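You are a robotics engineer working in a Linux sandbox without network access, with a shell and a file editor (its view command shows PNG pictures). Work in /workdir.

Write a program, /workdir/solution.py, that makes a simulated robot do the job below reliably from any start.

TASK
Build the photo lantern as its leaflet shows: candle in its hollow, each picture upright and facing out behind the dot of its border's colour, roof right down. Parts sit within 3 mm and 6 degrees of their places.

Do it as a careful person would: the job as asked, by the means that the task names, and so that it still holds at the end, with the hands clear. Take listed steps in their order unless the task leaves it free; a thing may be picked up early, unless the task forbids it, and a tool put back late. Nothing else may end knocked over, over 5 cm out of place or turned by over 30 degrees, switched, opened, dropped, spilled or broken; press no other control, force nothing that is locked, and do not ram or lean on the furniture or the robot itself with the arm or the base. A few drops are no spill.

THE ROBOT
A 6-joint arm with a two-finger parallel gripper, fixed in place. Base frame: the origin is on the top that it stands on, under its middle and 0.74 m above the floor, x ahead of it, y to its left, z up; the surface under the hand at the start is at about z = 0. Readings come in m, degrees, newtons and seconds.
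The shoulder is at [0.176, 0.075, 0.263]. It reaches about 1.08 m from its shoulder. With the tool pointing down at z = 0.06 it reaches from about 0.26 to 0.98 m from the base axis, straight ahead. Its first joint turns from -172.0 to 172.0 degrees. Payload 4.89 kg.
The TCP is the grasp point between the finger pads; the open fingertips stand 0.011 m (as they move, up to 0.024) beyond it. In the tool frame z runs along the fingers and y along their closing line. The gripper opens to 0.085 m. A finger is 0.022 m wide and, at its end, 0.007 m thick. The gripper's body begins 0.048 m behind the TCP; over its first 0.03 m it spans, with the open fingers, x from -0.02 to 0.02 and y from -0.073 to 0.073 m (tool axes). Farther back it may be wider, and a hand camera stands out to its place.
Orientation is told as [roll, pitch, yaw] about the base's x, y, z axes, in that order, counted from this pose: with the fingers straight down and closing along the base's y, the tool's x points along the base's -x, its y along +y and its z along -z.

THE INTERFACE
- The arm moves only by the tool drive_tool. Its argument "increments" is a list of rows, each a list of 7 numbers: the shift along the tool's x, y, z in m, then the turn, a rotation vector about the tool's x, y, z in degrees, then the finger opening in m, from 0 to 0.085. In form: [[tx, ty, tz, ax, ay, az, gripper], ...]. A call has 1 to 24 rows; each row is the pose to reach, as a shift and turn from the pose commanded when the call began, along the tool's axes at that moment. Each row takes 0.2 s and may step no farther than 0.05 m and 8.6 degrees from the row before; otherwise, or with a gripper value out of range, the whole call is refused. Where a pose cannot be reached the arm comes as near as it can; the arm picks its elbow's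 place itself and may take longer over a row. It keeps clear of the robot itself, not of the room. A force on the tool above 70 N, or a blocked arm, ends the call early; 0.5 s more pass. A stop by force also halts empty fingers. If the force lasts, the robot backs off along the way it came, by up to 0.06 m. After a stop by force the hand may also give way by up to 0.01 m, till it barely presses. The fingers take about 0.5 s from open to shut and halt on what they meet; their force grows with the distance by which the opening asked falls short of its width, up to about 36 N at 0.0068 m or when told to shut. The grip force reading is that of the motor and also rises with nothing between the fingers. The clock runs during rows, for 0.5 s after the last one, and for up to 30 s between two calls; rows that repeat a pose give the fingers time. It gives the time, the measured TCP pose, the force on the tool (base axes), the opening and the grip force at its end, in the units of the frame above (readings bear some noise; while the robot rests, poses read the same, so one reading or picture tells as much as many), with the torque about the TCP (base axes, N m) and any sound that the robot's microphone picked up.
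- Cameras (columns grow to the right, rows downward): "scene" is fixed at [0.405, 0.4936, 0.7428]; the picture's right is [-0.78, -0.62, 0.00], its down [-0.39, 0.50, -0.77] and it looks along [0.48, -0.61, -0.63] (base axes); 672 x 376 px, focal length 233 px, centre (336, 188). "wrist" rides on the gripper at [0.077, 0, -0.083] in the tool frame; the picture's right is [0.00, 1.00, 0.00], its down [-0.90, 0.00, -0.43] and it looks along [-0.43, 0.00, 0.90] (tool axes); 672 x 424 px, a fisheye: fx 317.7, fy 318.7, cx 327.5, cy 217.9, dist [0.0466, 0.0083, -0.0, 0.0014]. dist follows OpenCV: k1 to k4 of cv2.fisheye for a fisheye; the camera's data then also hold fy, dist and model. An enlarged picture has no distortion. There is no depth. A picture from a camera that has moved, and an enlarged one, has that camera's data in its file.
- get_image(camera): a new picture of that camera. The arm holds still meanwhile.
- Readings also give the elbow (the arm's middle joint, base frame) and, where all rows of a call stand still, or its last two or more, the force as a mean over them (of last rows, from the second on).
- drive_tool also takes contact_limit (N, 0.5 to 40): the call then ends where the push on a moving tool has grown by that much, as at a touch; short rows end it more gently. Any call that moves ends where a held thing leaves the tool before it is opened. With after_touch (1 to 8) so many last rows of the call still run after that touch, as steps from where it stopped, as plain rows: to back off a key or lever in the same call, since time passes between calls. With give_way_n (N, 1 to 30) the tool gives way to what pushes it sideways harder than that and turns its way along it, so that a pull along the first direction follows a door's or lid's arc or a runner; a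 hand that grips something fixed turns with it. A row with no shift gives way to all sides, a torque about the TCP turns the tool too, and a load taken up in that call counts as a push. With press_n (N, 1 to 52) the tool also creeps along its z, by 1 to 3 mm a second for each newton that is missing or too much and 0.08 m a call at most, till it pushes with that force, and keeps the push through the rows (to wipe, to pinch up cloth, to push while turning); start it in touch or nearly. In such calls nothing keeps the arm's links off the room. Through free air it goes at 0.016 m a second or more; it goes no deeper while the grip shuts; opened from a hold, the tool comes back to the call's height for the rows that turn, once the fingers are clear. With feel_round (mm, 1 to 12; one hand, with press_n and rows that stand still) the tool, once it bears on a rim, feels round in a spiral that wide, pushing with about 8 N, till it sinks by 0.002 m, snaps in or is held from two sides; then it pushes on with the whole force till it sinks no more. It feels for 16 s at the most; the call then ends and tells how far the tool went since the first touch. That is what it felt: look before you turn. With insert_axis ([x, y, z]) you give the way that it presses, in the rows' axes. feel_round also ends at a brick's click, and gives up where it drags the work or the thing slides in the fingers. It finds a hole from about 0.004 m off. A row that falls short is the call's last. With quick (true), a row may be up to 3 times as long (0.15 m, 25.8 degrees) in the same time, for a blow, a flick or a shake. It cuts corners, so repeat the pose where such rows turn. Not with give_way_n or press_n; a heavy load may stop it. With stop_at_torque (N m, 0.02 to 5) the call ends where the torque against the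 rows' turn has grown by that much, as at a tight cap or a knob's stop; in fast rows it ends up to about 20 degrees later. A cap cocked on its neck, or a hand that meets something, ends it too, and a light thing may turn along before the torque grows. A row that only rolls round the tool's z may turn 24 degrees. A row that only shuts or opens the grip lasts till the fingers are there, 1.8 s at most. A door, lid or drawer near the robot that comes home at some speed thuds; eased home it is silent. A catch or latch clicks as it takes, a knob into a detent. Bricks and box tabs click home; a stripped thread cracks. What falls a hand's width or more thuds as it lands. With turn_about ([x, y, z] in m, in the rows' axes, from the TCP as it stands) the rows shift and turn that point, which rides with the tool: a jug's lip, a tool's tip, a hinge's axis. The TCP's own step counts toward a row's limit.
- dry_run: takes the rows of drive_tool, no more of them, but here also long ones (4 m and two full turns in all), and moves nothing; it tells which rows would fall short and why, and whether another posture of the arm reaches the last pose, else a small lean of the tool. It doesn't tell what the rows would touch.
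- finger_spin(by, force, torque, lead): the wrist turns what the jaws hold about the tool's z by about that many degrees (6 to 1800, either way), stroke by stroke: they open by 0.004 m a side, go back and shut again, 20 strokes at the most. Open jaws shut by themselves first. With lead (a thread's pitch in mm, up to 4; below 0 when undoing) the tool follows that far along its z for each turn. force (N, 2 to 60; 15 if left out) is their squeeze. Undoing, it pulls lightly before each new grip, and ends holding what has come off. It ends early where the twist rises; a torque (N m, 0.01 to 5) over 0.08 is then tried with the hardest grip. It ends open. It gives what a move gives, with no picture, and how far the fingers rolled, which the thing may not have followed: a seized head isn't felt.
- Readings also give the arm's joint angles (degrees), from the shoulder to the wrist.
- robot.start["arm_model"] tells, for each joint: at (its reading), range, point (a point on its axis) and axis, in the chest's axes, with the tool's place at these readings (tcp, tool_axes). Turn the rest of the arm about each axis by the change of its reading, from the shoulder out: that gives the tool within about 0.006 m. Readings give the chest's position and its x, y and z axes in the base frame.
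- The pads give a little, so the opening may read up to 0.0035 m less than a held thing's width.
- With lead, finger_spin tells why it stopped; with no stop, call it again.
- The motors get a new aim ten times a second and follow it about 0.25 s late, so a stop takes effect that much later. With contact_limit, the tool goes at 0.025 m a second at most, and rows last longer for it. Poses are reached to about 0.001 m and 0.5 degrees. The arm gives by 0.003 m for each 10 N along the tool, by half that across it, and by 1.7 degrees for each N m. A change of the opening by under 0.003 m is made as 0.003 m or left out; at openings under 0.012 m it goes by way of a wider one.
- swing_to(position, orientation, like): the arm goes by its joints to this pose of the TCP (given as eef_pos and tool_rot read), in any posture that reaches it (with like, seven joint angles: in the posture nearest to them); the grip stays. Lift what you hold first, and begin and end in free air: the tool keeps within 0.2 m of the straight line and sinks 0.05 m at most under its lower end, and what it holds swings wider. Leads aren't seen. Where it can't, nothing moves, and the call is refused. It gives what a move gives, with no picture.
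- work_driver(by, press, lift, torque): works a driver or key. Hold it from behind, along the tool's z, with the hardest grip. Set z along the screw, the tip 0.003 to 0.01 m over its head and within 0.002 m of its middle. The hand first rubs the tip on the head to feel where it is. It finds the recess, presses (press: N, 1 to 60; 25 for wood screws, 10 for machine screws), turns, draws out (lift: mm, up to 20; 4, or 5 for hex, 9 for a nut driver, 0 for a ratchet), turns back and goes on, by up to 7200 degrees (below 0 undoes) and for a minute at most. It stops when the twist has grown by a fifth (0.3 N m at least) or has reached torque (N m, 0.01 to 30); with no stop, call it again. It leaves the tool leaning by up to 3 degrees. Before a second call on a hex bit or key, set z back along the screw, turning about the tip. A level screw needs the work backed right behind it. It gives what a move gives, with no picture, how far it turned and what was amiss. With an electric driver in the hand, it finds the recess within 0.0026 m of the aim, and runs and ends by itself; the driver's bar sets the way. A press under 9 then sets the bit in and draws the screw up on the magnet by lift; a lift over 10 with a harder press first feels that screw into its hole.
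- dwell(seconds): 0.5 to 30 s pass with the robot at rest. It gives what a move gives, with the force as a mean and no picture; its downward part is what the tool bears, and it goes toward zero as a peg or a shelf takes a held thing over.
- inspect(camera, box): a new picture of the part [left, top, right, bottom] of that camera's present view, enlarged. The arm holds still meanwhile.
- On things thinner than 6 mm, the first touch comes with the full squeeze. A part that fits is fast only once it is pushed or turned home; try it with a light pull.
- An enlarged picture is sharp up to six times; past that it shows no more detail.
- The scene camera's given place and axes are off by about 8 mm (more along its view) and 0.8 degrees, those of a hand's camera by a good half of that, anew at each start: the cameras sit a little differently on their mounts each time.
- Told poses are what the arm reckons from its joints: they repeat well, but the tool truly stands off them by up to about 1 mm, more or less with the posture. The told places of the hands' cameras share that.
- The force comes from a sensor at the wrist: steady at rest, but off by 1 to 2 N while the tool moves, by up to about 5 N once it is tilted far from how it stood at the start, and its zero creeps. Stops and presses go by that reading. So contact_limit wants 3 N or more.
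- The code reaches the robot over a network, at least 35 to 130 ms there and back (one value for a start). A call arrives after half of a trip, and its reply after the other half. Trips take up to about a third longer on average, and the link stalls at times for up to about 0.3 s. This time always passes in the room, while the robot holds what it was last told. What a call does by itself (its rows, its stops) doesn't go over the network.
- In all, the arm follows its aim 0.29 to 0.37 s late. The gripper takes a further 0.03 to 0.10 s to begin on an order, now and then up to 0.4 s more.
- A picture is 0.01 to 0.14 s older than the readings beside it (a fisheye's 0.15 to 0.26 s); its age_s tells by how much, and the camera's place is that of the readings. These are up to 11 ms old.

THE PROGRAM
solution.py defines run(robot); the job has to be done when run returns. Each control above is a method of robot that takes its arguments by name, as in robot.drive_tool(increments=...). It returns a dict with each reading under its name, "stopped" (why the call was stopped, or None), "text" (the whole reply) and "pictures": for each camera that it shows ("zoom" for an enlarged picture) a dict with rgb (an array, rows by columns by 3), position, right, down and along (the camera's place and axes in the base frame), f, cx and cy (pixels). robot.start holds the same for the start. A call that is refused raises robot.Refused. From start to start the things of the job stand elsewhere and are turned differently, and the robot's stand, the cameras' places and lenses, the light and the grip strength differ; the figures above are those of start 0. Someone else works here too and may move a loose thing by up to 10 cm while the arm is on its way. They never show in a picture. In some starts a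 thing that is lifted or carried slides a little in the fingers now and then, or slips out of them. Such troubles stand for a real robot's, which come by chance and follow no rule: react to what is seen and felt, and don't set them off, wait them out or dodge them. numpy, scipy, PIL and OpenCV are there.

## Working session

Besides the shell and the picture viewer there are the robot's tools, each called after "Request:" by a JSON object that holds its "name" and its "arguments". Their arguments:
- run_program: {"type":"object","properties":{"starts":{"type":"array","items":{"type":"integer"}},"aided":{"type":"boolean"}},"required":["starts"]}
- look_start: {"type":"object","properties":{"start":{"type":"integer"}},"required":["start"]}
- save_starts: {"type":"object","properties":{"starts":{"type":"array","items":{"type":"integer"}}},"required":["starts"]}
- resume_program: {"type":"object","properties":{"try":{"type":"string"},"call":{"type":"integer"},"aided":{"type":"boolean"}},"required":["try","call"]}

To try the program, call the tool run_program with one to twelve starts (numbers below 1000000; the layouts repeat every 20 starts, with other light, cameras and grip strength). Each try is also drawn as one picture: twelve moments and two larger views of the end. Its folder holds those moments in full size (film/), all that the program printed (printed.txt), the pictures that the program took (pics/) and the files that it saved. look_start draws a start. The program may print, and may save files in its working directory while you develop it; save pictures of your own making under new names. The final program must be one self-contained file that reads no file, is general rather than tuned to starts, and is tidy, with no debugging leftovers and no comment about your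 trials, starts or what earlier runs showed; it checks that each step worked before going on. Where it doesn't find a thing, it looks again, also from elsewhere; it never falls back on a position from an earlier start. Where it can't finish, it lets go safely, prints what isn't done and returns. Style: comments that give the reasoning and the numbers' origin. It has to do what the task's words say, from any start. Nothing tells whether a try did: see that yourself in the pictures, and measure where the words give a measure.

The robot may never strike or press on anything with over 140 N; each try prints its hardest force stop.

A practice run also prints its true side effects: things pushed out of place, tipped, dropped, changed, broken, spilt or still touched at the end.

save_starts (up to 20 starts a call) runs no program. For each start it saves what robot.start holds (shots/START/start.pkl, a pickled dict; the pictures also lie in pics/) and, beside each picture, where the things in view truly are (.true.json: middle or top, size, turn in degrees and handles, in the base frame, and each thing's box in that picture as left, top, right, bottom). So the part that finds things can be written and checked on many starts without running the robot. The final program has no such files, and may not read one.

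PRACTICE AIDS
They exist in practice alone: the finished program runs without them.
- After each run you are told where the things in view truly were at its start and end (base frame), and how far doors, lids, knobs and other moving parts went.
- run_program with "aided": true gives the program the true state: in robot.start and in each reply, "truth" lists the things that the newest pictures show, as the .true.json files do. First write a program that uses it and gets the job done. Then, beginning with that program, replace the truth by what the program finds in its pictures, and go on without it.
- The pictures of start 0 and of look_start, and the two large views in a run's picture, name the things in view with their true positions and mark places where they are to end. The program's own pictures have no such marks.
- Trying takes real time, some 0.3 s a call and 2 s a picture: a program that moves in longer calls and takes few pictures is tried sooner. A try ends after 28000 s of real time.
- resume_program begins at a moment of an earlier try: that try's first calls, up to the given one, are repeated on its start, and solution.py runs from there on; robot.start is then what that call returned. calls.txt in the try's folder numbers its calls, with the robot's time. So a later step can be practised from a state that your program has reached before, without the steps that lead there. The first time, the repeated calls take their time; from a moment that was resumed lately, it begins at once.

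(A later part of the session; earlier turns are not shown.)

View /workdir/view/scene0.png

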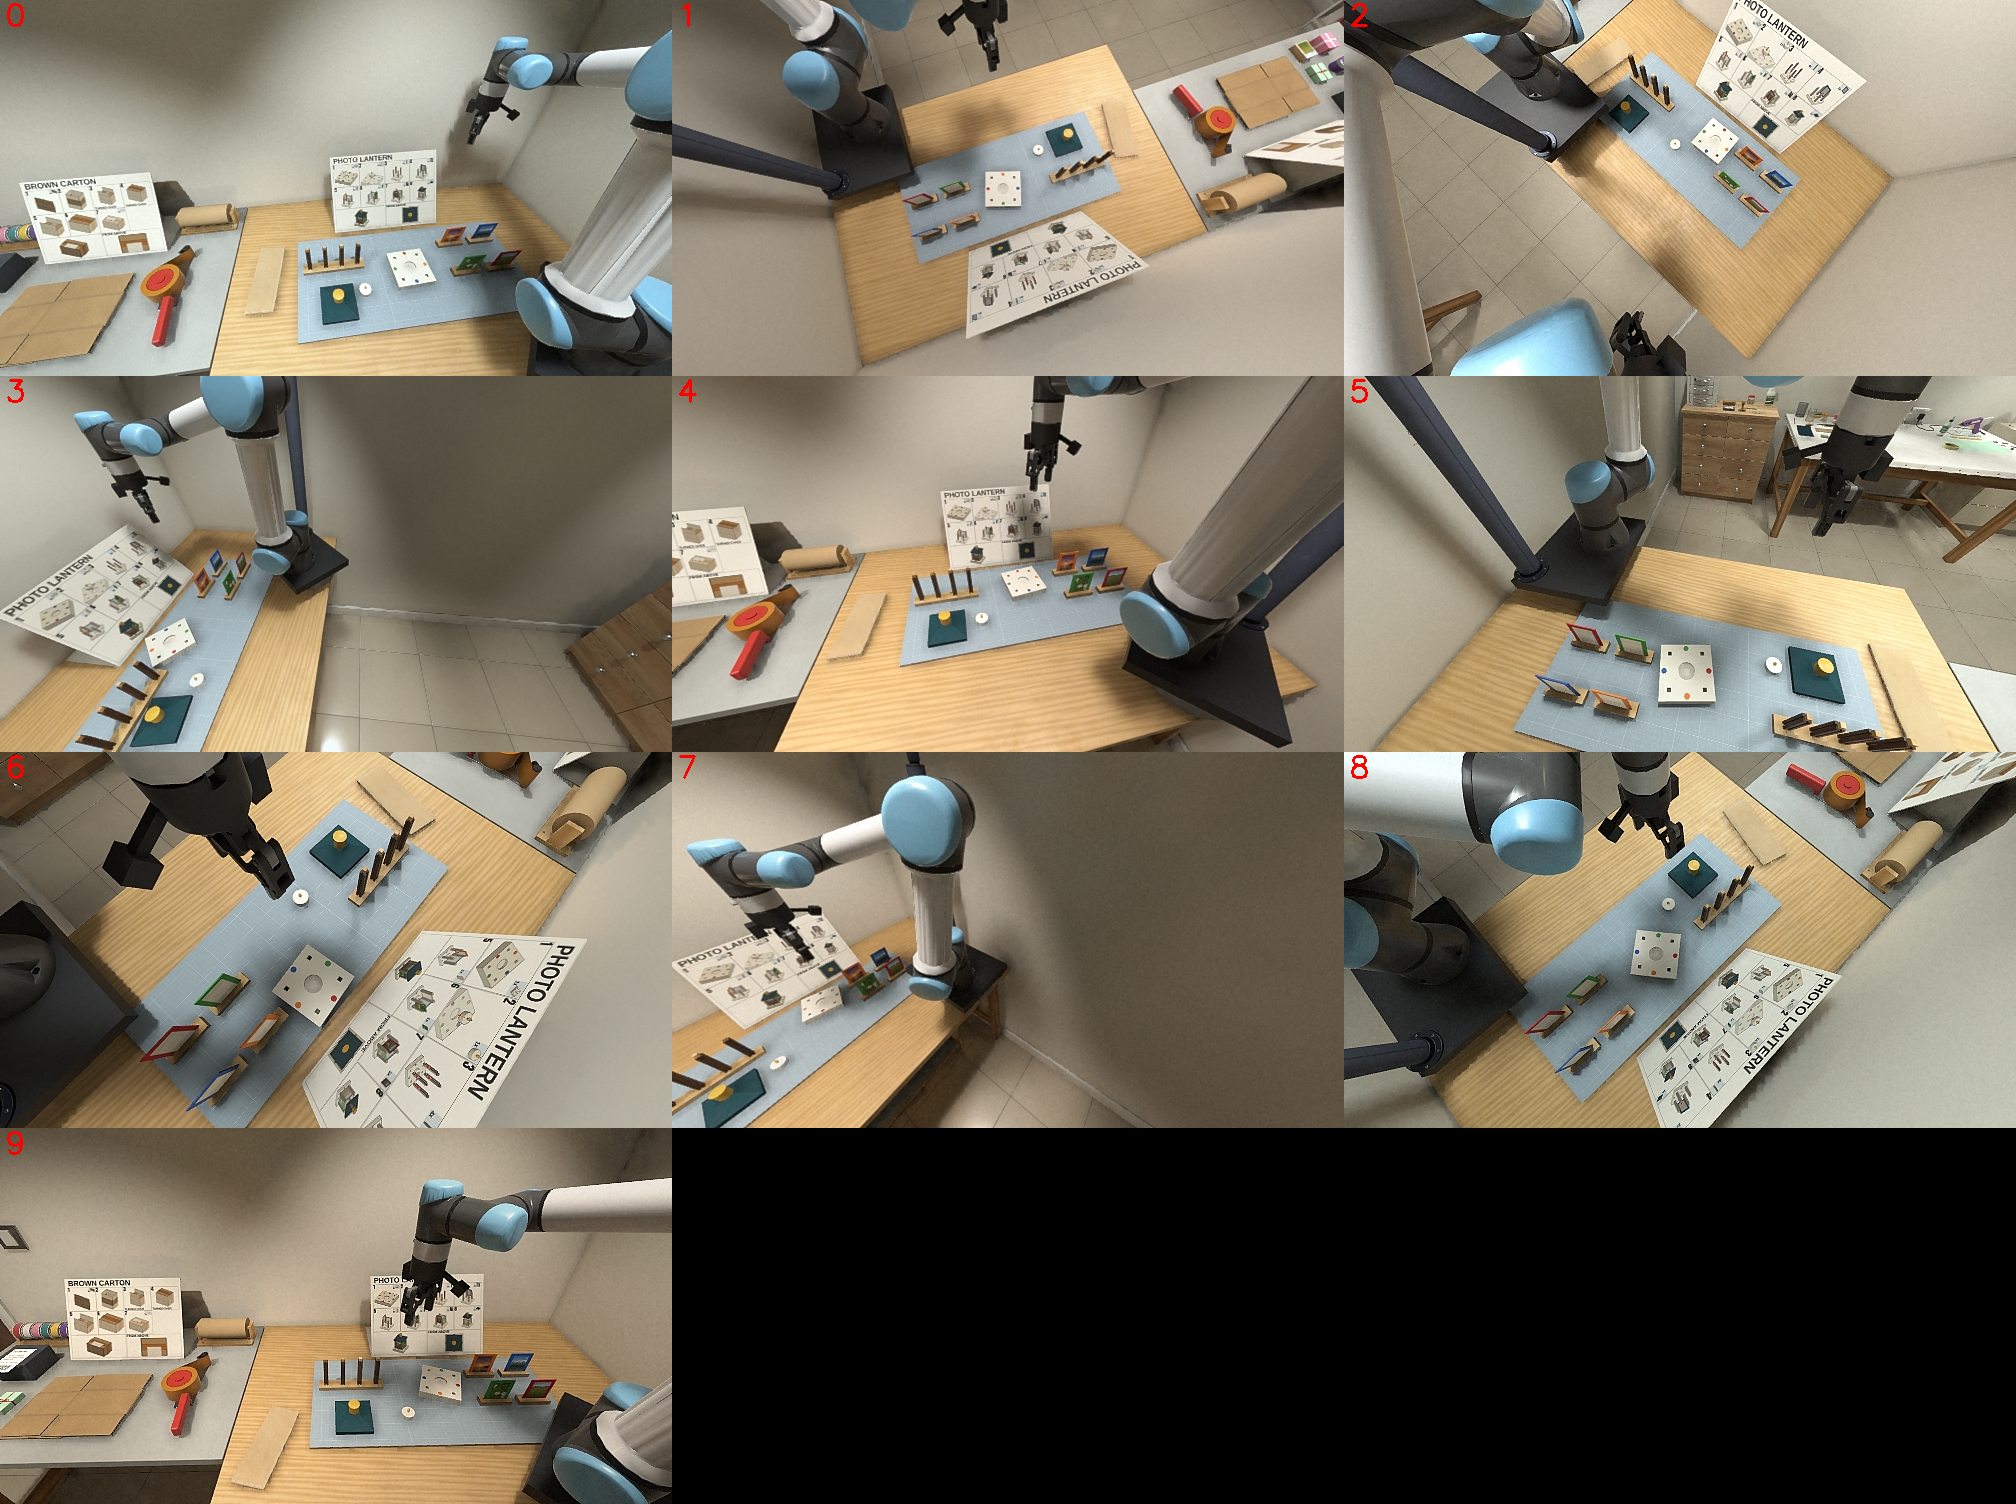

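View /workdir/view/scene1.png

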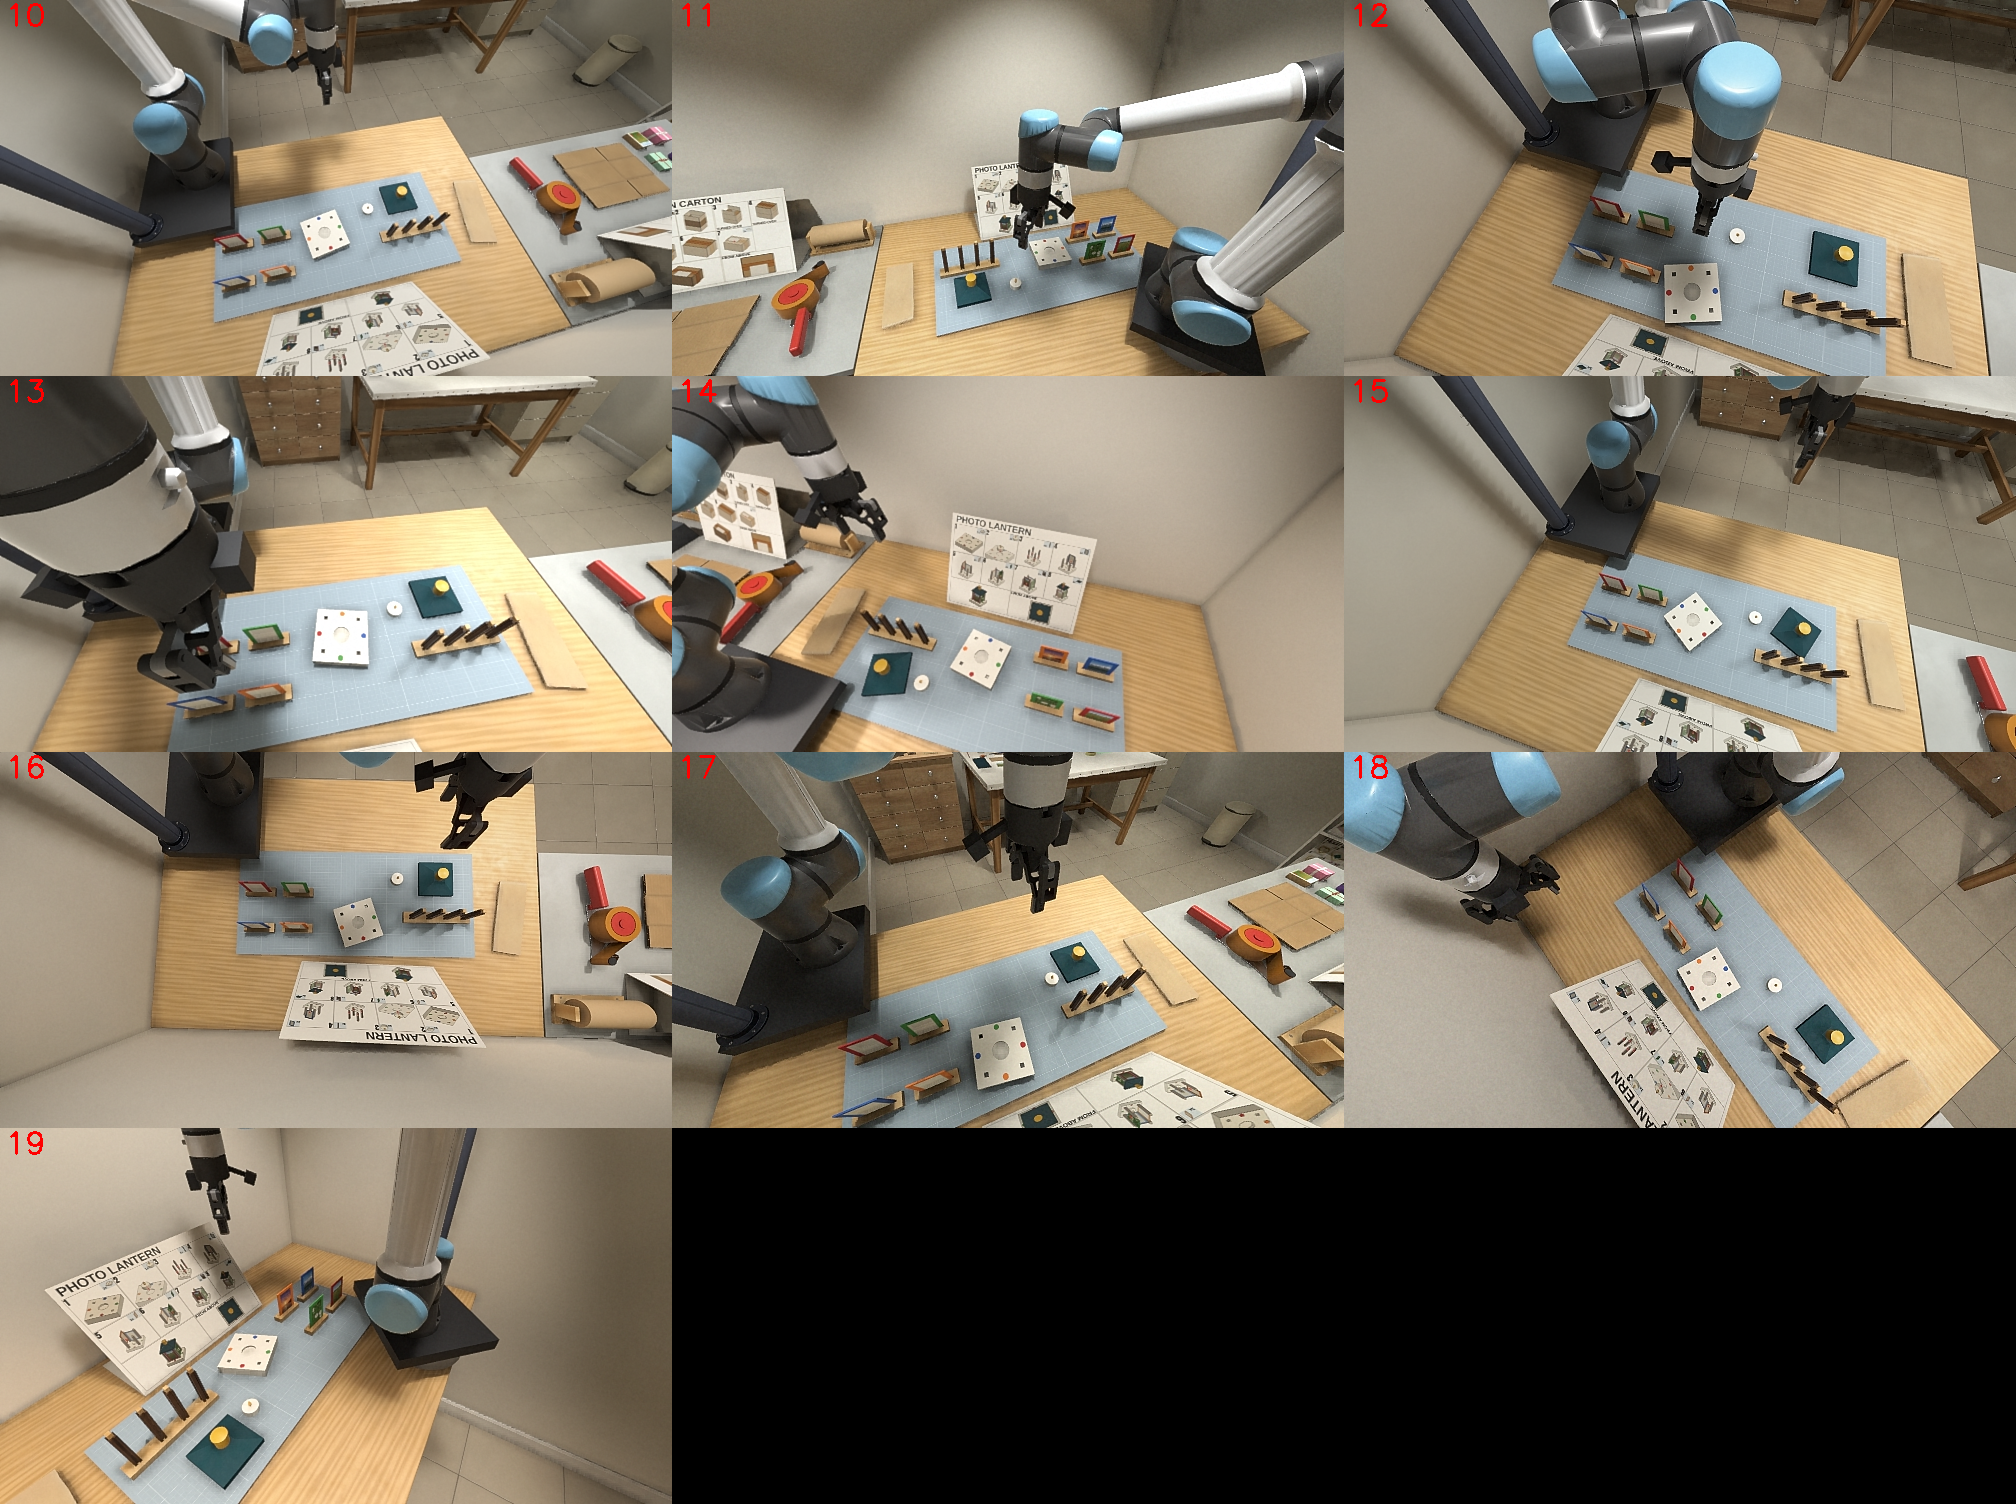

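```bash
cd /workdir; cat > dev/truths.py <<'E'
import pickle, numpy as np, json
for i in range(20):
    s=pickle.load(open(f'shots/{i}/start.pkl','rb'))
    T={}
    for c in ['scene','wrist']:
        for t in json.load(open(f'shots/{i}/pics/000_{c}.true.json'))['things']:
            T[(t['name'],tuple(t['centre']))]=t
    print('==',i, s['eef_pos'])
    for t in T.values():
        c=t['centre']
        print('    %-28s'%t['name'],c,'r=%.2f'%np.hypot(c[0],c[1]),t['yaw'],t['tilt'],t['foot_top_z'], {k:v for k,v in t.items() if k not in('name','centre','size','yaw','tilt','foot_top_z','box')} or '')
E
python3 dev/truths.py
cat > solution.py <<'E'
import numpy as np
from PIL import Image
def run(robot):
    r=robot.inspect(camera='scene',box=[325,145,445,237])
    r=robot.inspect(camera='scene',box=[330,160,390,205])
    r=robot.inspect(camera='scene',box=[380,160,440,205])
    r=robot.inspect(camera='scene',box=[330,190,440,235])
    r=robot.inspect(camera='scene',box=[295,235,385,330])
    r=robot.inspect(camera='scene',box=[380,215,530,295])
    print(r['text'])
    print({k:v for k,v in r['pictures']['zoom'].items() if k!='rgb'}, r['pictures']['zoom']['rgb'].shape)
    print(robot.start.keys())
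    print(robot.start.get('truth'))
    print(dir(robot))
E
```

```text
== 0 [0.4838, -0.4033, 0.3404]
    plaster lantern base         [0.48, 0.009, 0.022] r=0.48 47.0 0 [0.009, 0.035] 
    battery candle               [0.56, 0.161, 0.027] r=0.58 -50.0 0 [0.009, 0.044] 
    grooved post                 [0.749, 0.213, 0.073] r=0.78 -135.0 0 [0.012, 0.134] 
    grooved post                 [0.711, 0.175, 0.073] r=0.73 -135.0 0 [0.012, 0.134] 
    grooved post                 [0.672, 0.136, 0.073] r=0.69 -135.0 0 [0.012, 0.134] 
    grooved post                 [0.634, 0.098, 0.073] r=0.64 -135.0 0 [0.012, 0.134] 
    lake pane                    [0.323, -0.268, 0.058] r=0.42 -135.0 2 [0.009, 0.108] 
    sunset pane                  [0.408, -0.183, 0.058] r=0.45 -135.0 2 [0.009, 0.108] 
    daisy pane                   [0.326, -0.101, 0.058] r=0.34 -135.0 2 [0.009, 0.108] 
    poppy pane                   [0.241, -0.186, 0.058] r=0.30 -135.0 2 [0.009, 0.108] 
    lantern roof                 [0.603, 0.244, 0.043] r=0.65 -135.0 0 [0.009, 0.076] 
    photo lantern leaflet        [0.701, -0.186, 0.133] r=0.73 -136.0 0 [0.0, 0.265] 
== 1 [0.4902, -0.0444, 0.277]
    plaster lantern base         [0.418, -0.357, 0.022] r=0.55 -109.0 0 [0.009, 0.035] 
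    battery candle               [0.59, -0.261, 0.027] r=0.65 31.0 0 [0.009, 0.044] 
    grooved post                 [0.78, -0.379, 0.073] r=0.87 -180.0 0 [0.012, 0.134] 
    grooved post                 [0.726, -0.379, 0.073] r=0.82 -180.0 0 [0.012, 0.134] 
    grooved post                 [0.672, -0.379, 0.073] r=0.77 -180.0 0 [0.012, 0.134] 
    grooved post                 [0.618, -0.379, 0.073] r=0.72 -180.0 0 [0.012, 0.134] 
    lake pane                    [0.139, -0.417, 0.058] r=0.44 -180.0 2 [0.009, 0.108] 
    sunset pane                  [0.259, -0.417, 0.058] r=0.49 -180.0 2 [0.009, 0.108] 
    daisy pane                   [0.259, -0.302, 0.058] r=0.40 -180.0 2 [0.009, 0.108] 
    poppy pane                   [0.139, -0.302, 0.058] r=0.33 -180.0 2 [0.009, 0.108] 
    lantern roof                 [0.699, -0.254, 0.043] r=0.74 -180.0 0 [0.009, 0.076] 
    photo lantern project board  [0.444, -0.334, 0.013] r=0.56 -180.0 0 [0.0, 0.025] 
== 2 [-0.1383, -0.7633, 0.3457]
    plaster lantern base         [0.332, -0.562, 0.022] r=0.65 93.0 0 [0.009, 0.035] 
    battery candle               [0.225, -0.463, 0.027] r=0.51 120.0 0 [0.009, 0.044] 
    grooved post                 [0.321, -0.171, 0.073] r=0.36 -90.0 0 [0.012, 0.134] 
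    grooved post                 [0.321, -0.225, 0.073] r=0.39 -90.0 0 [0.012, 0.134] 
    grooved post                 [0.321, -0.279, 0.073] r=0.43 -90.0 0 [0.012, 0.134] 
    grooved post                 [0.321, -0.333, 0.073] r=0.46 -90.0 0 [0.012, 0.134] 
    lake pane                    [0.359, -0.812, 0.058] r=0.89 -90.0 2 [0.009, 0.108] 
    sunset pane                  [0.359, -0.692, 0.058] r=0.78 -90.0 2 [0.009, 0.108] 
    daisy pane                   [0.244, -0.692, 0.058] r=0.73 -90.0 2 [0.009, 0.108] 
    poppy pane                   [0.244, -0.812, 0.058] r=0.85 -90.0 2 [0.009, 0.108] 
    lantern roof                 [0.196, -0.252, 0.043] r=0.32 -90.0 0 [0.009, 0.076] 
== 3 [0.4392, -0.3028, 0.3284]
    plaster lantern base         [0.574, -0.001, 0.022] r=0.57 -178.0 0 [0.009, 0.035] 
    battery candle               [0.543, 0.182, 0.027] r=0.57 -144.0 0 [0.009, 0.044] 
    grooved post                 [0.749, 0.213, 0.073] r=0.78 -135.0 0 [0.012, 0.134] 
    grooved post                 [0.711, 0.175, 0.073] r=0.73 -135.0 0 [0.012, 0.134] 
    grooved post                 [0.672, 0.136, 0.073] r=0.69 -135.0 0 [0.012, 0.134] 
    grooved post                 [0.634, 0.098, 0.073] r=0.64 -135.0 0 [0.012, 0.134] 
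    lake pane                    [0.323, -0.268, 0.058] r=0.42 -135.0 2 [0.009, 0.108] 
    sunset pane                  [0.408, -0.183, 0.058] r=0.45 -135.0 2 [0.009, 0.108] 
    daisy pane                   [0.326, -0.101, 0.058] r=0.34 -135.0 2 [0.009, 0.108] 
    poppy pane                   [0.241, -0.186, 0.058] r=0.30 -135.0 2 [0.009, 0.108] 
    lantern roof                 [0.641, 0.227, 0.043] r=0.68 -126.0 0 [0.009, 0.076] 
    photo lantern leaflet        [0.643, -0.245, 0.133] r=0.69 -135.0 0 [0.0, 0.265] 
    photo lantern project board  [0.479, 0.007, 0.013] r=0.48 -135.0 0 [0.0, 0.025] 
== 4 [0.5087, -0.1148, 0.3584]
    plaster lantern base         [0.509, -0.037, 0.022] r=0.51 53.0 0 [0.009, 0.035] 
    battery candle               [0.535, 0.167, 0.027] r=0.56 163.0 0 [0.009, 0.044] 
    grooved post                 [0.749, 0.213, 0.073] r=0.78 -135.0 0 [0.012, 0.134] 
    grooved post                 [0.711, 0.175, 0.073] r=0.73 -135.0 0 [0.012, 0.134] 
    grooved post                 [0.672, 0.136, 0.073] r=0.69 -135.0 0 [0.012, 0.134] 
    grooved post                 [0.634, 0.098, 0.073] r=0.64 -135.0 0 [0.012, 0.134] 
    lake pane                    [0.323, -0.268, 0.058] r=0.42 -135.0 2 [0.009, 0.108] 
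    sunset pane                  [0.408, -0.183, 0.058] r=0.45 -135.0 2 [0.009, 0.108] 
    daisy pane                   [0.326, -0.101, 0.058] r=0.34 -135.0 2 [0.009, 0.108] 
    poppy pane                   [0.241, -0.186, 0.058] r=0.30 -135.0 2 [0.009, 0.108] 
    lantern roof                 [0.603, 0.244, 0.043] r=0.65 -135.0 0 [0.009, 0.076] 
    photo lantern leaflet        [0.705, -0.175, 0.133] r=0.73 -136.0 0 [0.0, 0.265] 
    photo lantern project board  [0.479, 0.007, 0.013] r=0.48 -135.0 0 [0.0, 0.025] 
== 5 [0.5863, -0.0837, 0.3393]
    plaster lantern base         [0.391, -0.32, 0.022] r=0.51 102.0 0 [0.009, 0.035] 
    battery candle               [0.597, -0.258, 0.027] r=0.65 -43.0 0 [0.009, 0.044] 
    grooved post                 [0.776, -0.378, 0.073] r=0.86 180.0 0 [0.012, 0.134] 
    grooved post                 [0.722, -0.378, 0.073] r=0.81 180.0 0 [0.012, 0.134] 
    grooved post                 [0.668, -0.378, 0.073] r=0.77 180.0 0 [0.012, 0.134] 
    grooved post                 [0.614, -0.378, 0.073] r=0.72 180.0 0 [0.012, 0.134] 
    lake pane                    [0.135, -0.416, 0.058] r=0.44 180.0 2 [0.009, 0.108] 
    sunset pane                  [0.255, -0.416, 0.058] r=0.49 180.0 2 [0.009, 0.108] 
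    daisy pane                   [0.255, -0.301, 0.058] r=0.39 180.0 2 [0.009, 0.108] 
    poppy pane                   [0.135, -0.301, 0.058] r=0.33 180.0 2 [0.009, 0.108] 
    lantern roof                 [0.695, -0.253, 0.043] r=0.74 180.0 0 [0.009, 0.076] 
    photo lantern project board  [0.44, -0.333, 0.013] r=0.55 180.0 0 [0.0, 0.025] 
== 6 [0.4582, -0.307, 0.2992]
    plaster lantern base         [0.412, -0.423, 0.022] r=0.59 6.0 0 [0.009, 0.035] 
    battery candle               [0.544, -0.263, 0.027] r=0.60 157.0 0 [0.009, 0.044] 
    grooved post                 [0.803, -0.361, 0.073] r=0.88 -179.0 0 [0.012, 0.134] 
    grooved post                 [0.749, -0.362, 0.073] r=0.83 -179.0 0 [0.012, 0.134] 
    grooved post                 [0.695, -0.364, 0.073] r=0.78 -179.0 0 [0.012, 0.134] 
    grooved post                 [0.641, -0.365, 0.073] r=0.74 -179.0 0 [0.012, 0.134] 
    lake pane                    [0.164, -0.415, 0.058] r=0.45 -179.0 2 [0.009, 0.108] 
    sunset pane                  [0.283, -0.412, 0.058] r=0.50 -179.0 2 [0.009, 0.108] 
    daisy pane                   [0.281, -0.297, 0.058] r=0.41 -179.0 2 [0.009, 0.108] 
    poppy pane                   [0.161, -0.3, 0.058] r=0.34 -179.0 2 [0.009, 0.108] 
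    lantern roof                 [0.704, -0.248, 0.043] r=0.75 178.0 0 [0.009, 0.076] 
    photo lantern project board  [0.466, -0.324, 0.013] r=0.57 -179.0 0 [0.0, 0.025] 
    photo lantern leaflet        [0.461, -0.628, 0.133] r=0.78 -180.0 0 [0.0, 0.265] 
== 7 [0.3728, -0.267, 0.3354]
    plaster lantern base         [0.426, -0.401, 0.022] r=0.59 165.0 0 [0.009, 0.035] 
    battery candle               [0.598, -0.263, 0.027] r=0.65 -179.0 0 [0.009, 0.044] 
    grooved post                 [0.802, -0.363, 0.073] r=0.88 -179.0 0 [0.012, 0.134] 
    grooved post                 [0.748, -0.365, 0.073] r=0.83 -179.0 0 [0.012, 0.134] 
    grooved post                 [0.694, -0.366, 0.073] r=0.78 -179.0 0 [0.012, 0.134] 
    grooved post                 [0.64, -0.367, 0.073] r=0.74 -179.0 0 [0.012, 0.134] 
    lake pane                    [0.162, -0.416, 0.058] r=0.45 -179.0 2 [0.009, 0.108] 
    sunset pane                  [0.282, -0.413, 0.058] r=0.50 -179.0 2 [0.009, 0.108] 
    daisy pane                   [0.279, -0.298, 0.058] r=0.41 -179.0 2 [0.009, 0.108] 
    poppy pane                   [0.159, -0.301, 0.058] r=0.34 -179.0 2 [0.009, 0.108] 
    lantern roof                 [0.701, -0.255, 0.043] r=0.75 89.0 0 [0.009, 0.076] 
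    photo lantern project board  [0.465, -0.326, 0.013] r=0.57 -179.0 0 [0.0, 0.025] 
    photo lantern leaflet        [0.431, -0.629, 0.133] r=0.76 180.0 0 [0.0, 0.265] 
== 8 [0.5925, -0.2362, 0.2837]
    plaster lantern base         [0.452, -0.359, 0.022] r=0.58 40.0 0 [0.009, 0.035] 
    battery candle               [0.579, -0.274, 0.027] r=0.64 -180.0 0 [0.009, 0.044] 
    grooved post                 [0.78, -0.379, 0.073] r=0.87 -180.0 0 [0.012, 0.134] 
    grooved post                 [0.726, -0.379, 0.073] r=0.82 180.0 0 [0.012, 0.134] 
    grooved post                 [0.672, -0.379, 0.073] r=0.77 -180.0 0 [0.012, 0.134] 
    grooved post                 [0.618, -0.379, 0.073] r=0.72 -180.0 0 [0.012, 0.134] 
    lake pane                    [0.139, -0.417, 0.058] r=0.44 -180.0 2 [0.009, 0.108] 
    sunset pane                  [0.259, -0.417, 0.058] r=0.49 -180.0 2 [0.009, 0.108] 
    daisy pane                   [0.259, -0.302, 0.058] r=0.40 -180.0 2 [0.009, 0.108] 
    poppy pane                   [0.139, -0.302, 0.058] r=0.33 -180.0 2 [0.009, 0.108] 
    lantern roof                 [0.699, -0.254, 0.043] r=0.74 -180.0 0 [0.009, 0.076] 
    photo lantern project board  [0.444, -0.334, 0.013] r=0.56 -180.0 0 [0.0, 0.025] 
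    photo lantern leaflet        [0.441, -0.616, 0.133] r=0.76 180.0 0 [0.0, 0.265] 
== 9 [0.492, 0.0628, 0.346]
    plaster lantern base         [0.443, -0.079, 0.022] r=0.45 -65.0 0 [0.009, 0.035] 
    battery candle               [0.458, 0.09, 0.027] r=0.47 162.0 0 [0.009, 0.044] 
    grooved post                 [0.714, 0.177, 0.073] r=0.74 -135.0 0 [0.012, 0.134] 
    grooved post                 [0.675, 0.139, 0.073] r=0.69 -135.0 0 [0.012, 0.134] 
    grooved post                 [0.637, 0.101, 0.073] r=0.64 -135.0 0 [0.012, 0.134] 
    grooved post                 [0.599, 0.063, 0.073] r=0.60 -135.0 0 [0.012, 0.134] 
    lake pane                    [0.287, -0.303, 0.058] r=0.42 -135.0 2 [0.009, 0.108] 
    sunset pane                  [0.372, -0.218, 0.058] r=0.43 -135.0 2 [0.009, 0.108] 
    daisy pane                   [0.291, -0.137, 0.058] r=0.32 -135.0 2 [0.009, 0.108] 
    poppy pane                   [0.206, -0.222, 0.058] r=0.30 -135.0 2 [0.009, 0.108] 
    lantern roof                 [0.568, 0.208, 0.043] r=0.60 -135.0 0 [0.009, 0.076] 
    photo lantern project board  [0.444, -0.028, 0.013] r=0.44 -135.0 0 [0.0, 0.025] 
    photo lantern leaflet        [0.621, -0.261, 0.133] r=0.67 -134.0 0 [0.0, 0.265] 
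== 10 [0.5002, 0.092, 0.2671]
    plaster lantern base         [0.419, -0.279, 0.022] r=0.50 10.0 0 [0.009, 0.035] 
    battery candle               [0.582, -0.225, 0.027] r=0.62 180.0 0 [0.009, 0.044] 
    grooved post                 [0.783, -0.331, 0.073] r=0.85 180.0 0 [0.012, 0.134] 
    grooved post                 [0.729, -0.331, 0.073] r=0.80 180.0 0 [0.012, 0.134] 
    grooved post                 [0.675, -0.331, 0.073] r=0.75 180.0 0 [0.012, 0.134] 
    grooved post                 [0.621, -0.331, 0.073] r=0.70 180.0 0 [0.012, 0.134] 
    lake pane                    [0.142, -0.368, 0.058] r=0.39 180.0 2 [0.009, 0.108] 
    sunset pane                  [0.262, -0.368, 0.058] r=0.45 180.0 2 [0.009, 0.108] 
    daisy pane                   [0.262, -0.253, 0.058] r=0.36 180.0 2 [0.009, 0.108] 
    poppy pane                   [0.142, -0.253, 0.058] r=0.29 180.0 2 [0.009, 0.108] 
    lantern roof                 [0.702, -0.206, 0.043] r=0.73 180.0 0 [0.009, 0.076] 
== 11 [0.4279, 0.1724, 0.3105]
    plaster lantern base         [0.454, -0.07, 0.022] r=0.46 43.0 0 [0.009, 0.035] 
    battery candle               [0.497, 0.115, 0.027] r=0.51 -87.0 0 [0.009, 0.044] 
    grooved post                 [0.728, 0.19, 0.073] r=0.75 -135.0 0 [0.012, 0.134] 
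    grooved post                 [0.69, 0.152, 0.073] r=0.71 -135.0 0 [0.012, 0.134] 
    grooved post                 [0.651, 0.114, 0.073] r=0.66 -135.0 0 [0.012, 0.134] 
    grooved post                 [0.613, 0.076, 0.073] r=0.62 -135.0 0 [0.012, 0.134] 
    lake pane                    [0.299, -0.288, 0.058] r=0.42 -135.0 2 [0.009, 0.108] 
    sunset pane                  [0.385, -0.204, 0.058] r=0.44 -135.0 2 [0.009, 0.108] 
    daisy pane                   [0.304, -0.122, 0.058] r=0.33 -135.0 2 [0.009, 0.108] 
    poppy pane                   [0.218, -0.206, 0.058] r=0.30 -135.0 2 [0.009, 0.108] 
    lantern roof                 [0.612, 0.203, 0.043] r=0.64 -45.0 0 [0.009, 0.076] 
    photo lantern project board  [0.458, -0.014, 0.013] r=0.46 -135.0 0 [0.0, 0.025] 
== 12 [0.3846, -0.2924, 0.2558]
    plaster lantern base         [0.399, -0.423, 0.022] r=0.58 -71.0 0 [0.009, 0.035] 
    battery candle               [0.468, -0.262, 0.027] r=0.54 157.0 0 [0.009, 0.044] 
    grooved post                 [0.789, -0.368, 0.073] r=0.87 -179.0 0 [0.012, 0.134] 
    grooved post                 [0.735, -0.368, 0.073] r=0.82 -179.0 0 [0.012, 0.134] 
    grooved post                 [0.681, -0.369, 0.073] r=0.77 -179.0 0 [0.012, 0.134] 
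    grooved post                 [0.627, -0.37, 0.073] r=0.73 -179.0 0 [0.012, 0.134] 
    lake pane                    [0.149, -0.416, 0.058] r=0.44 -179.0 2 [0.009, 0.108] 
    sunset pane                  [0.269, -0.414, 0.058] r=0.49 -179.0 2 [0.009, 0.108] 
    daisy pane                   [0.267, -0.299, 0.058] r=0.40 -179.0 2 [0.009, 0.108] 
    poppy pane                   [0.147, -0.301, 0.058] r=0.33 -179.0 2 [0.009, 0.108] 
    lantern roof                 [0.706, -0.244, 0.043] r=0.75 -179.0 0 [0.009, 0.076] 
    photo lantern project board  [0.452, -0.328, 0.013] r=0.56 -179.0 0 [0.0, 0.025] 
    photo lantern leaflet        [0.444, -0.619, 0.133] r=0.76 -180.0 0 [0.0, 0.265] 
== 13 [0.2974, -0.3766, 0.3319]
    plaster lantern base         [0.44, -0.312, 0.022] r=0.54 -101.0 0 [0.009, 0.035] 
    battery candle               [0.587, -0.26, 0.027] r=0.64 -179.0 0 [0.009, 0.044] 
    grooved post                 [0.79, -0.36, 0.073] r=0.87 -179.0 0 [0.012, 0.134] 
    grooved post                 [0.736, -0.361, 0.073] r=0.82 -179.0 0 [0.012, 0.134] 
    grooved post                 [0.682, -0.363, 0.073] r=0.77 -179.0 0 [0.012, 0.134] 
    grooved post                 [0.628, -0.364, 0.073] r=0.73 -179.0 0 [0.012, 0.134] 
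    lake pane                    [0.15, -0.415, 0.058] r=0.44 -179.0 2 [0.009, 0.108] 
    sunset pane                  [0.27, -0.412, 0.058] r=0.49 -179.0 2 [0.009, 0.108] 
    daisy pane                   [0.267, -0.297, 0.058] r=0.40 -179.0 2 [0.009, 0.108] 
    poppy pane                   [0.148, -0.3, 0.058] r=0.33 -179.0 2 [0.009, 0.108] 
    lantern roof                 [0.706, -0.237, 0.043] r=0.74 -179.0 0 [0.009, 0.076] 
    photo lantern leaflet        [0.342, -0.623, 0.133] r=0.71 -180.0 0 [0.0, 0.265] 
    photo lantern project board  [0.453, -0.324, 0.013] r=0.56 -179.0 0 [0.0, 0.025] 
== 14 [0.3945, -0.2213, 0.3571]
    plaster lantern base         [0.318, -0.501, 0.022] r=0.59 -100.0 0 [0.009, 0.035] 
    battery candle               [0.214, -0.371, 0.027] r=0.43 -89.0 0 [0.009, 0.044] 
    grooved post                 [0.315, -0.168, 0.073] r=0.36 -89.0 0 [0.012, 0.134] 
    grooved post                 [0.316, -0.222, 0.073] r=0.39 -89.0 0 [0.012, 0.134] 
    grooved post                 [0.317, -0.276, 0.073] r=0.42 -89.0 0 [0.012, 0.134] 
    grooved post                 [0.318, -0.33, 0.073] r=0.46 -89.0 0 [0.012, 0.134] 
    lake pane                    [0.364, -0.809, 0.058] r=0.89 -89.0 2 [0.009, 0.108] 
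    sunset pane                  [0.362, -0.689, 0.058] r=0.78 -89.0 2 [0.009, 0.108] 
    daisy pane                   [0.247, -0.691, 0.058] r=0.73 -89.0 2 [0.009, 0.108] 
    poppy pane                   [0.249, -0.811, 0.058] r=0.85 -89.0 2 [0.009, 0.108] 
    lantern roof                 [0.213, -0.269, 0.043] r=0.34 19.0 0 [0.009, 0.076] 
    cardboard base               [0.321, -0.007, 0.005] r=0.32 106.0 0 [0.0, 0.01] 
    photo lantern leaflet        [0.567, -0.531, 0.133] r=0.78 -91.0 0 [0.0, 0.265] 
== 15 [0.5596, 0.0886, 0.3282]
    plaster lantern base         [0.403, -0.33, 0.022] r=0.52 54.0 0 [0.009, 0.035] 
    battery candle               [0.583, -0.267, 0.027] r=0.64 -180.0 0 [0.009, 0.044] 
    grooved post                 [0.784, -0.372, 0.073] r=0.87 -180.0 0 [0.012, 0.134] 
    grooved post                 [0.73, -0.372, 0.073] r=0.82 -180.0 0 [0.012, 0.134] 
    grooved post                 [0.676, -0.372, 0.073] r=0.77 -180.0 0 [0.012, 0.134] 
    grooved post                 [0.622, -0.372, 0.073] r=0.72 -180.0 0 [0.012, 0.134] 
    lake pane                    [0.143, -0.411, 0.058] r=0.44 -180.0 2 [0.009, 0.108] 
    sunset pane                  [0.263, -0.411, 0.058] r=0.49 -180.0 2 [0.009, 0.108] 
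    daisy pane                   [0.263, -0.296, 0.058] r=0.40 -180.0 2 [0.009, 0.108] 
    poppy pane                   [0.143, -0.296, 0.058] r=0.33 -180.0 2 [0.009, 0.108] 
    lantern roof                 [0.707, -0.274, 0.043] r=0.76 -116.0 0 [0.009, 0.076] 
== 16 [0.5887, -0.2489, 0.3402]
    plaster lantern base         [0.455, -0.396, 0.022] r=0.60 19.0 0 [0.009, 0.035] 
    battery candle               [0.579, -0.251, 0.027] r=0.63 -61.0 0 [0.009, 0.044] 
    grooved post                 [0.786, -0.373, 0.073] r=0.87 -180.0 0 [0.012, 0.134] 
    grooved post                 [0.732, -0.373, 0.073] r=0.82 -180.0 0 [0.012, 0.134] 
    grooved post                 [0.678, -0.373, 0.073] r=0.77 -180.0 0 [0.012, 0.134] 
    grooved post                 [0.624, -0.374, 0.073] r=0.73 -180.0 0 [0.012, 0.134] 
    lake pane                    [0.145, -0.416, 0.058] r=0.44 -180.0 2 [0.009, 0.108] 
    sunset pane                  [0.265, -0.415, 0.058] r=0.49 -180.0 2 [0.009, 0.108] 
    daisy pane                   [0.264, -0.3, 0.058] r=0.40 -180.0 2 [0.009, 0.108] 
    poppy pane                   [0.144, -0.301, 0.058] r=0.33 -180.0 2 [0.009, 0.108] 
    lantern roof                 [0.704, -0.248, 0.043] r=0.75 -180.0 0 [0.009, 0.076] 
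    photo lantern project board  [0.449, -0.33, 0.013] r=0.56 -180.0 0 [0.0, 0.025] 
== 17 [0.5334, -0.2194, 0.3267]
    plaster lantern base         [0.414, -0.398, 0.022] r=0.57 82.0 0 [0.009, 0.035] 
    battery candle               [0.611, -0.274, 0.027] r=0.67 -174.0 0 [0.009, 0.044] 
    grooved post                 [0.785, -0.368, 0.073] r=0.87 -180.0 0 [0.012, 0.134] 
    grooved post                 [0.731, -0.368, 0.073] r=0.82 -180.0 0 [0.012, 0.134] 
    grooved post                 [0.677, -0.369, 0.073] r=0.77 -180.0 0 [0.012, 0.134] 
    grooved post                 [0.623, -0.369, 0.073] r=0.72 -180.0 0 [0.012, 0.134] 
    lake pane                    [0.144, -0.408, 0.058] r=0.43 -180.0 2 [0.009, 0.108] 
    sunset pane                  [0.264, -0.408, 0.058] r=0.49 -180.0 2 [0.009, 0.108] 
    daisy pane                   [0.264, -0.293, 0.058] r=0.39 -180.0 2 [0.009, 0.108] 
    poppy pane                   [0.144, -0.293, 0.058] r=0.33 -180.0 2 [0.009, 0.108] 
    lantern roof                 [0.704, -0.243, 0.043] r=0.74 -180.0 0 [0.009, 0.076] 
    photo lantern project board  [0.449, -0.324, 0.013] r=0.55 -180.0 0 [0.0, 0.025] 
== 18 [0.0975, -0.6189, 0.2637]
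    plaster lantern base         [0.423, -0.414, 0.022] r=0.59 -8.0 0 [0.009, 0.035] 
    battery candle               [0.545, -0.281, 0.027] r=0.61 125.0 0 [0.009, 0.044] 
    grooved post                 [0.802, -0.382, 0.073] r=0.89 179.0 0 [0.012, 0.134] 
    grooved post                 [0.748, -0.381, 0.073] r=0.84 179.0 0 [0.012, 0.134] 
    grooved post                 [0.694, -0.38, 0.073] r=0.79 179.0 0 [0.012, 0.134] 
    grooved post                 [0.64, -0.38, 0.073] r=0.74 179.0 0 [0.012, 0.134] 
    lake pane                    [0.161, -0.411, 0.058] r=0.44 179.0 2 [0.009, 0.108] 
    sunset pane                  [0.281, -0.413, 0.058] r=0.50 179.0 2 [0.009, 0.108] 
    daisy pane                   [0.282, -0.298, 0.058] r=0.41 179.0 2 [0.009, 0.108] 
    poppy pane                   [0.162, -0.296, 0.058] r=0.34 179.0 2 [0.009, 0.108] 
    lantern roof                 [0.723, -0.256, 0.043] r=0.77 179.0 0 [0.009, 0.076] 
    photo lantern leaflet        [0.474, -0.626, 0.133] r=0.79 -179.0 0 [0.0, 0.265] 
== 19 [0.4946, -0.2345, 0.318]
    plaster lantern base         [0.494, -0.056, 0.022] r=0.50 160.0 0 [0.009, 0.035] 
    battery candle               [0.497, 0.11, 0.027] r=0.51 -135.0 0 [0.009, 0.044] 
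    grooved post                 [0.713, 0.177, 0.073] r=0.73 -135.0 0 [0.012, 0.134] 
    grooved post                 [0.675, 0.139, 0.073] r=0.69 -135.0 0 [0.012, 0.134] 
    grooved post                 [0.637, 0.101, 0.073] r=0.64 -135.0 0 [0.012, 0.134] 
    grooved post                 [0.599, 0.063, 0.073] r=0.60 -135.0 0 [0.012, 0.134] 
    lake pane                    [0.287, -0.303, 0.058] r=0.42 -135.0 2 [0.009, 0.108] 
    sunset pane                  [0.372, -0.218, 0.058] r=0.43 -135.0 2 [0.009, 0.108] 
    daisy pane                   [0.291, -0.137, 0.058] r=0.32 -135.0 2 [0.009, 0.108] 
    poppy pane                   [0.206, -0.222, 0.058] r=0.30 -135.0 2 [0.009, 0.108] 
    lantern roof                 [0.549, 0.191, 0.043] r=0.58 134.0 0 [0.009, 0.076] 
    photo lantern leaflet        [0.667, -0.213, 0.133] r=0.70 -135.0 0 [0.0, 0.265] 
    photo lantern project board  [0.444, -0.028, 0.013] r=0.44 -135.0 0 [0.0, 0.025] 
```

Request:
{"name": "run_program", "arguments": {"starts": [0], "aided": true}}

```text
start 0: the program ran to its end; ended at 0 s after 6 calls; force stops 0; side effects: none; picture: runs/003_start0/film.png
truly, at the start (base frame, m): plaster lantern base middle [0.48, 0.009, 0.022], turned 47.0 degrees; battery candle middle [0.56, 0.161, 0.027], turned -50.0 degrees; grooved post middle [0.749, 0.213, 0.073], turned -135.0 degrees; grooved post middle [0.711, 0.175, 0.073], turned -135.0 degrees; grooved post middle [0.672, 0.136, 0.073], turned -135.0 degrees; grooved post middle [0.634, 0.098, 0.073], turned -135.0 degrees; lake pane middle [0.323, -0.268, 0.058], turned -135.0 degrees; sunset pane middle [0.408, -0.183, 0.058], turned -135.0 degrees; daisy pane middle [0.326, -0.101, 0.058], turned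 -135.0 degrees; poppy pane middle [0.241, -0.186, 0.058], turned -135.0 degrees; lantern roof middle [0.603, 0.244, 0.043], turned -135.0 degrees; photo lantern leaflet middle [0.701, -0.186, 0.133], turned -136.0 degrees
truly, at the end (base frame, m): plaster lantern base middle [0.48, 0.009, 0.022], turned 47.0 degrees; battery candle middle [0.56, 0.161, 0.027], turned -50.0 degrees; grooved post middle [0.749, 0.213, 0.073], turned -135.0 degrees; grooved post middle [0.711, 0.175, 0.073], turned -135.0 degrees; grooved post middle [0.672, 0.136, 0.073], turned -135.0 degrees; grooved post middle [0.634, 0.098, 0.073], turned -135.0 degrees; lake pane middle [0.323, -0.268, 0.058], turned -135.0 degrees; sunset pane middle [0.408, -0.183, 0.058], turned -135.0 degrees; daisy pane middle [0.326, -0.101, 0.058], turned -135.0 degrees; poppy pane middle [0.241, -0.186, 0.058], turned -135.0 degrees; lantern roof middle [0.603, 0.244, 0.043], turned -135.0 degrees; photo lantern leaflet middle [0.701, -0.186, 0.133], turned -136.0 degrees
), 'f': 1043.4, 'cx': -197.1, 'cy': -112.2, 'age_s': 0.078} (376, 672, 3)
dict_keys(['stopped', 'text', 'clock', 'eef_pos', 'tool_rot', 'force', 'wrist_torque', 'grip_width', 'grasp_force', 'joint angles', 'elbow', 'chest position', 'chest axes', 'truth', 'pictures', 'arm_model'])
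[{'name': 'plaster lantern base', 'centre': [0.48, 0.009, 0.022], 'size': [0.124, 0.124, 0.026], 'yaw': 47.0, 'tilt': 0, 'foot_top_z': [0.009, 0.035]}, {'name': 'battery candle', 'centre': [0.56, 0.161, 0.027], 'size': [0.038, 0.038, 0.035], 'yaw': -50.0, 'tilt': 0, 'foot_top_z': [0.009, 0.044]}, {'name': 'grooved post', 'centre': [0.749, 0.213, 0.073], 'size': [0.014, 0.014, 0.122], 'yaw': -135.0, 'tilt': 0, 'foot_top_z': [0.012, 0.134]}, {'name': 'grooved post', 'centre': [0.711, 0.175, 0.073], 'size': [0.014, 0.014, 0.122], 'yaw': -135.0, 'tilt': 0, 'foot_top_z': [0.012, 0.134]}, {'name': 'grooved post', 'centre': [0.672, 0.136, 0.073], 'size': [0.014, 0.014, 0.122], 'yaw': -135.0, 'tilt': 0, 'foot_top_z': [0.012, 0.134]}, {'name': 'grooved post', 'centre': [0.634, 0.098, 0.073], 'size': [0.014, 0.014, 0.122], 'yaw': -135.0, 'tilt': 0, 'foot_top_z': [0.012, 0.134]}, {'name': 'lake pane', 'centre': [0.323, -0.268, 0.058], 'size': [0.072, 0.003, 0.098], 'yaw': -135.0, 'tilt': 2, 'foot_top_z': [0.009, 0.108]}, {'name': 'sunset pane', 'centre': [0.408, -0.183, 0.058], 'size': [0.072, 0.003, 0.098], 'yaw': -135.0, 'tilt': 2, 'foot_top_z': [0.009, 0.108]}, {'name': 'daisy pane', 'centre': [0.326, -0.101, 0.058], 'size': [0.072, 0.003, 0.098], 'yaw': -135.0, 'tilt': 2, 'foot_top_z': [0.009, 0.108]}, {'name': 'poppy pane', 'centre': [0.241, -0.186, 0.058], 'size': [0.072, 0.003, 0.098], 'yaw': -135.0, 'tilt': 2, 'foot_top_z': [0.009, 0.108]}, {'name': 'lantern roof', 'centre': [0.603, 0.244, 0.043], 'size': [0.108, 0.108, 0.067], 'yaw': -135.0, 'tilt': 0, 'foot_top_z': [0.009, 0.076]}, {'name': 'photo lantern leaflet', 'centre': [0.701, -0.186, 0.133], 'size': [0.42, 0.193, 0.265], 'yaw': -136.0, 'tilt': 0, 'foot_top_z': [0.0, 0.265]}]
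['Refused', '__class__', '__delattr__', '__dict__', '__dir__', '__doc__', '__eq__', '__firstlineno__', '__format__', '__ge__', '__getattr__', '__getattribute__', '__getstate__', '__gt__', '__hash__', '__init__', '__init_subclass__', '__le__', '__lt__', '__module__', '__ne__', '__new__', '__reduce__', '__reduce_ex__', '__repr__', '__setattr__', '__sizeof__', '__static_attributes__', '__str__', '__subclasshook__', '__weakref__', '_answer', '_n', 'start']
```

```bash
cd /workdir; ls -R runs/003_start0; cat runs/003_start0/calls.txt; python3 -c "
import cv2,glob,numpy as np
f=sorted(glob.glob('runs/003_start0/pics/*zoom*.png'));print(f)
ims=[cv2.resize(cv2.imread(x),(1008,564),interpolation=cv2.INTER_CUBIC) for x in f]
cv2.imwrite('view/a.png',np.vstack([np.hstack(ims[i:i+2]) for i in (0,2,4)]))
"
```

```text
runs/003_start0:
calls.txt
film
film.png
pics
printed.txt
solution.py

runs/003_start0/film:
00_0s.png
01_0s.png
02_0s.png
03_0s.png
04_0s.png
05_0s.png
06_0s.png
07_0s.png
08_0s.png
09_0s.png
10_0s.png
11_0s.png

runs/003_start0/pics:
000_scene.json
000_scene.png
000_wrist.json
000_wrist.png
001_zoom.json
001_zoom.png
002_zoom.json
002_zoom.png
003_zoom.json
003_zoom.png
004_zoom.json
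004_zoom.png
005_zoom.json
005_zoom.png
006_zoom.json
006_zoom.png
1 0.0 s inspect
2 0.1 s inspect
3 0.2 s inspect
4 0.2 s inspect
5 0.3 s inspect
6 0.4 s inspect
['runs/003_start0/pics/001_zoom.png', 'runs/003_start0/pics/002_zoom.png', 'runs/003_start0/pics/003_zoom.png', 'runs/003_start0/pics/004_zoom.png', 'runs/003_start0/pics/005_zoom.png', 'runs/003_start0/pics/006_zoom.png']
```

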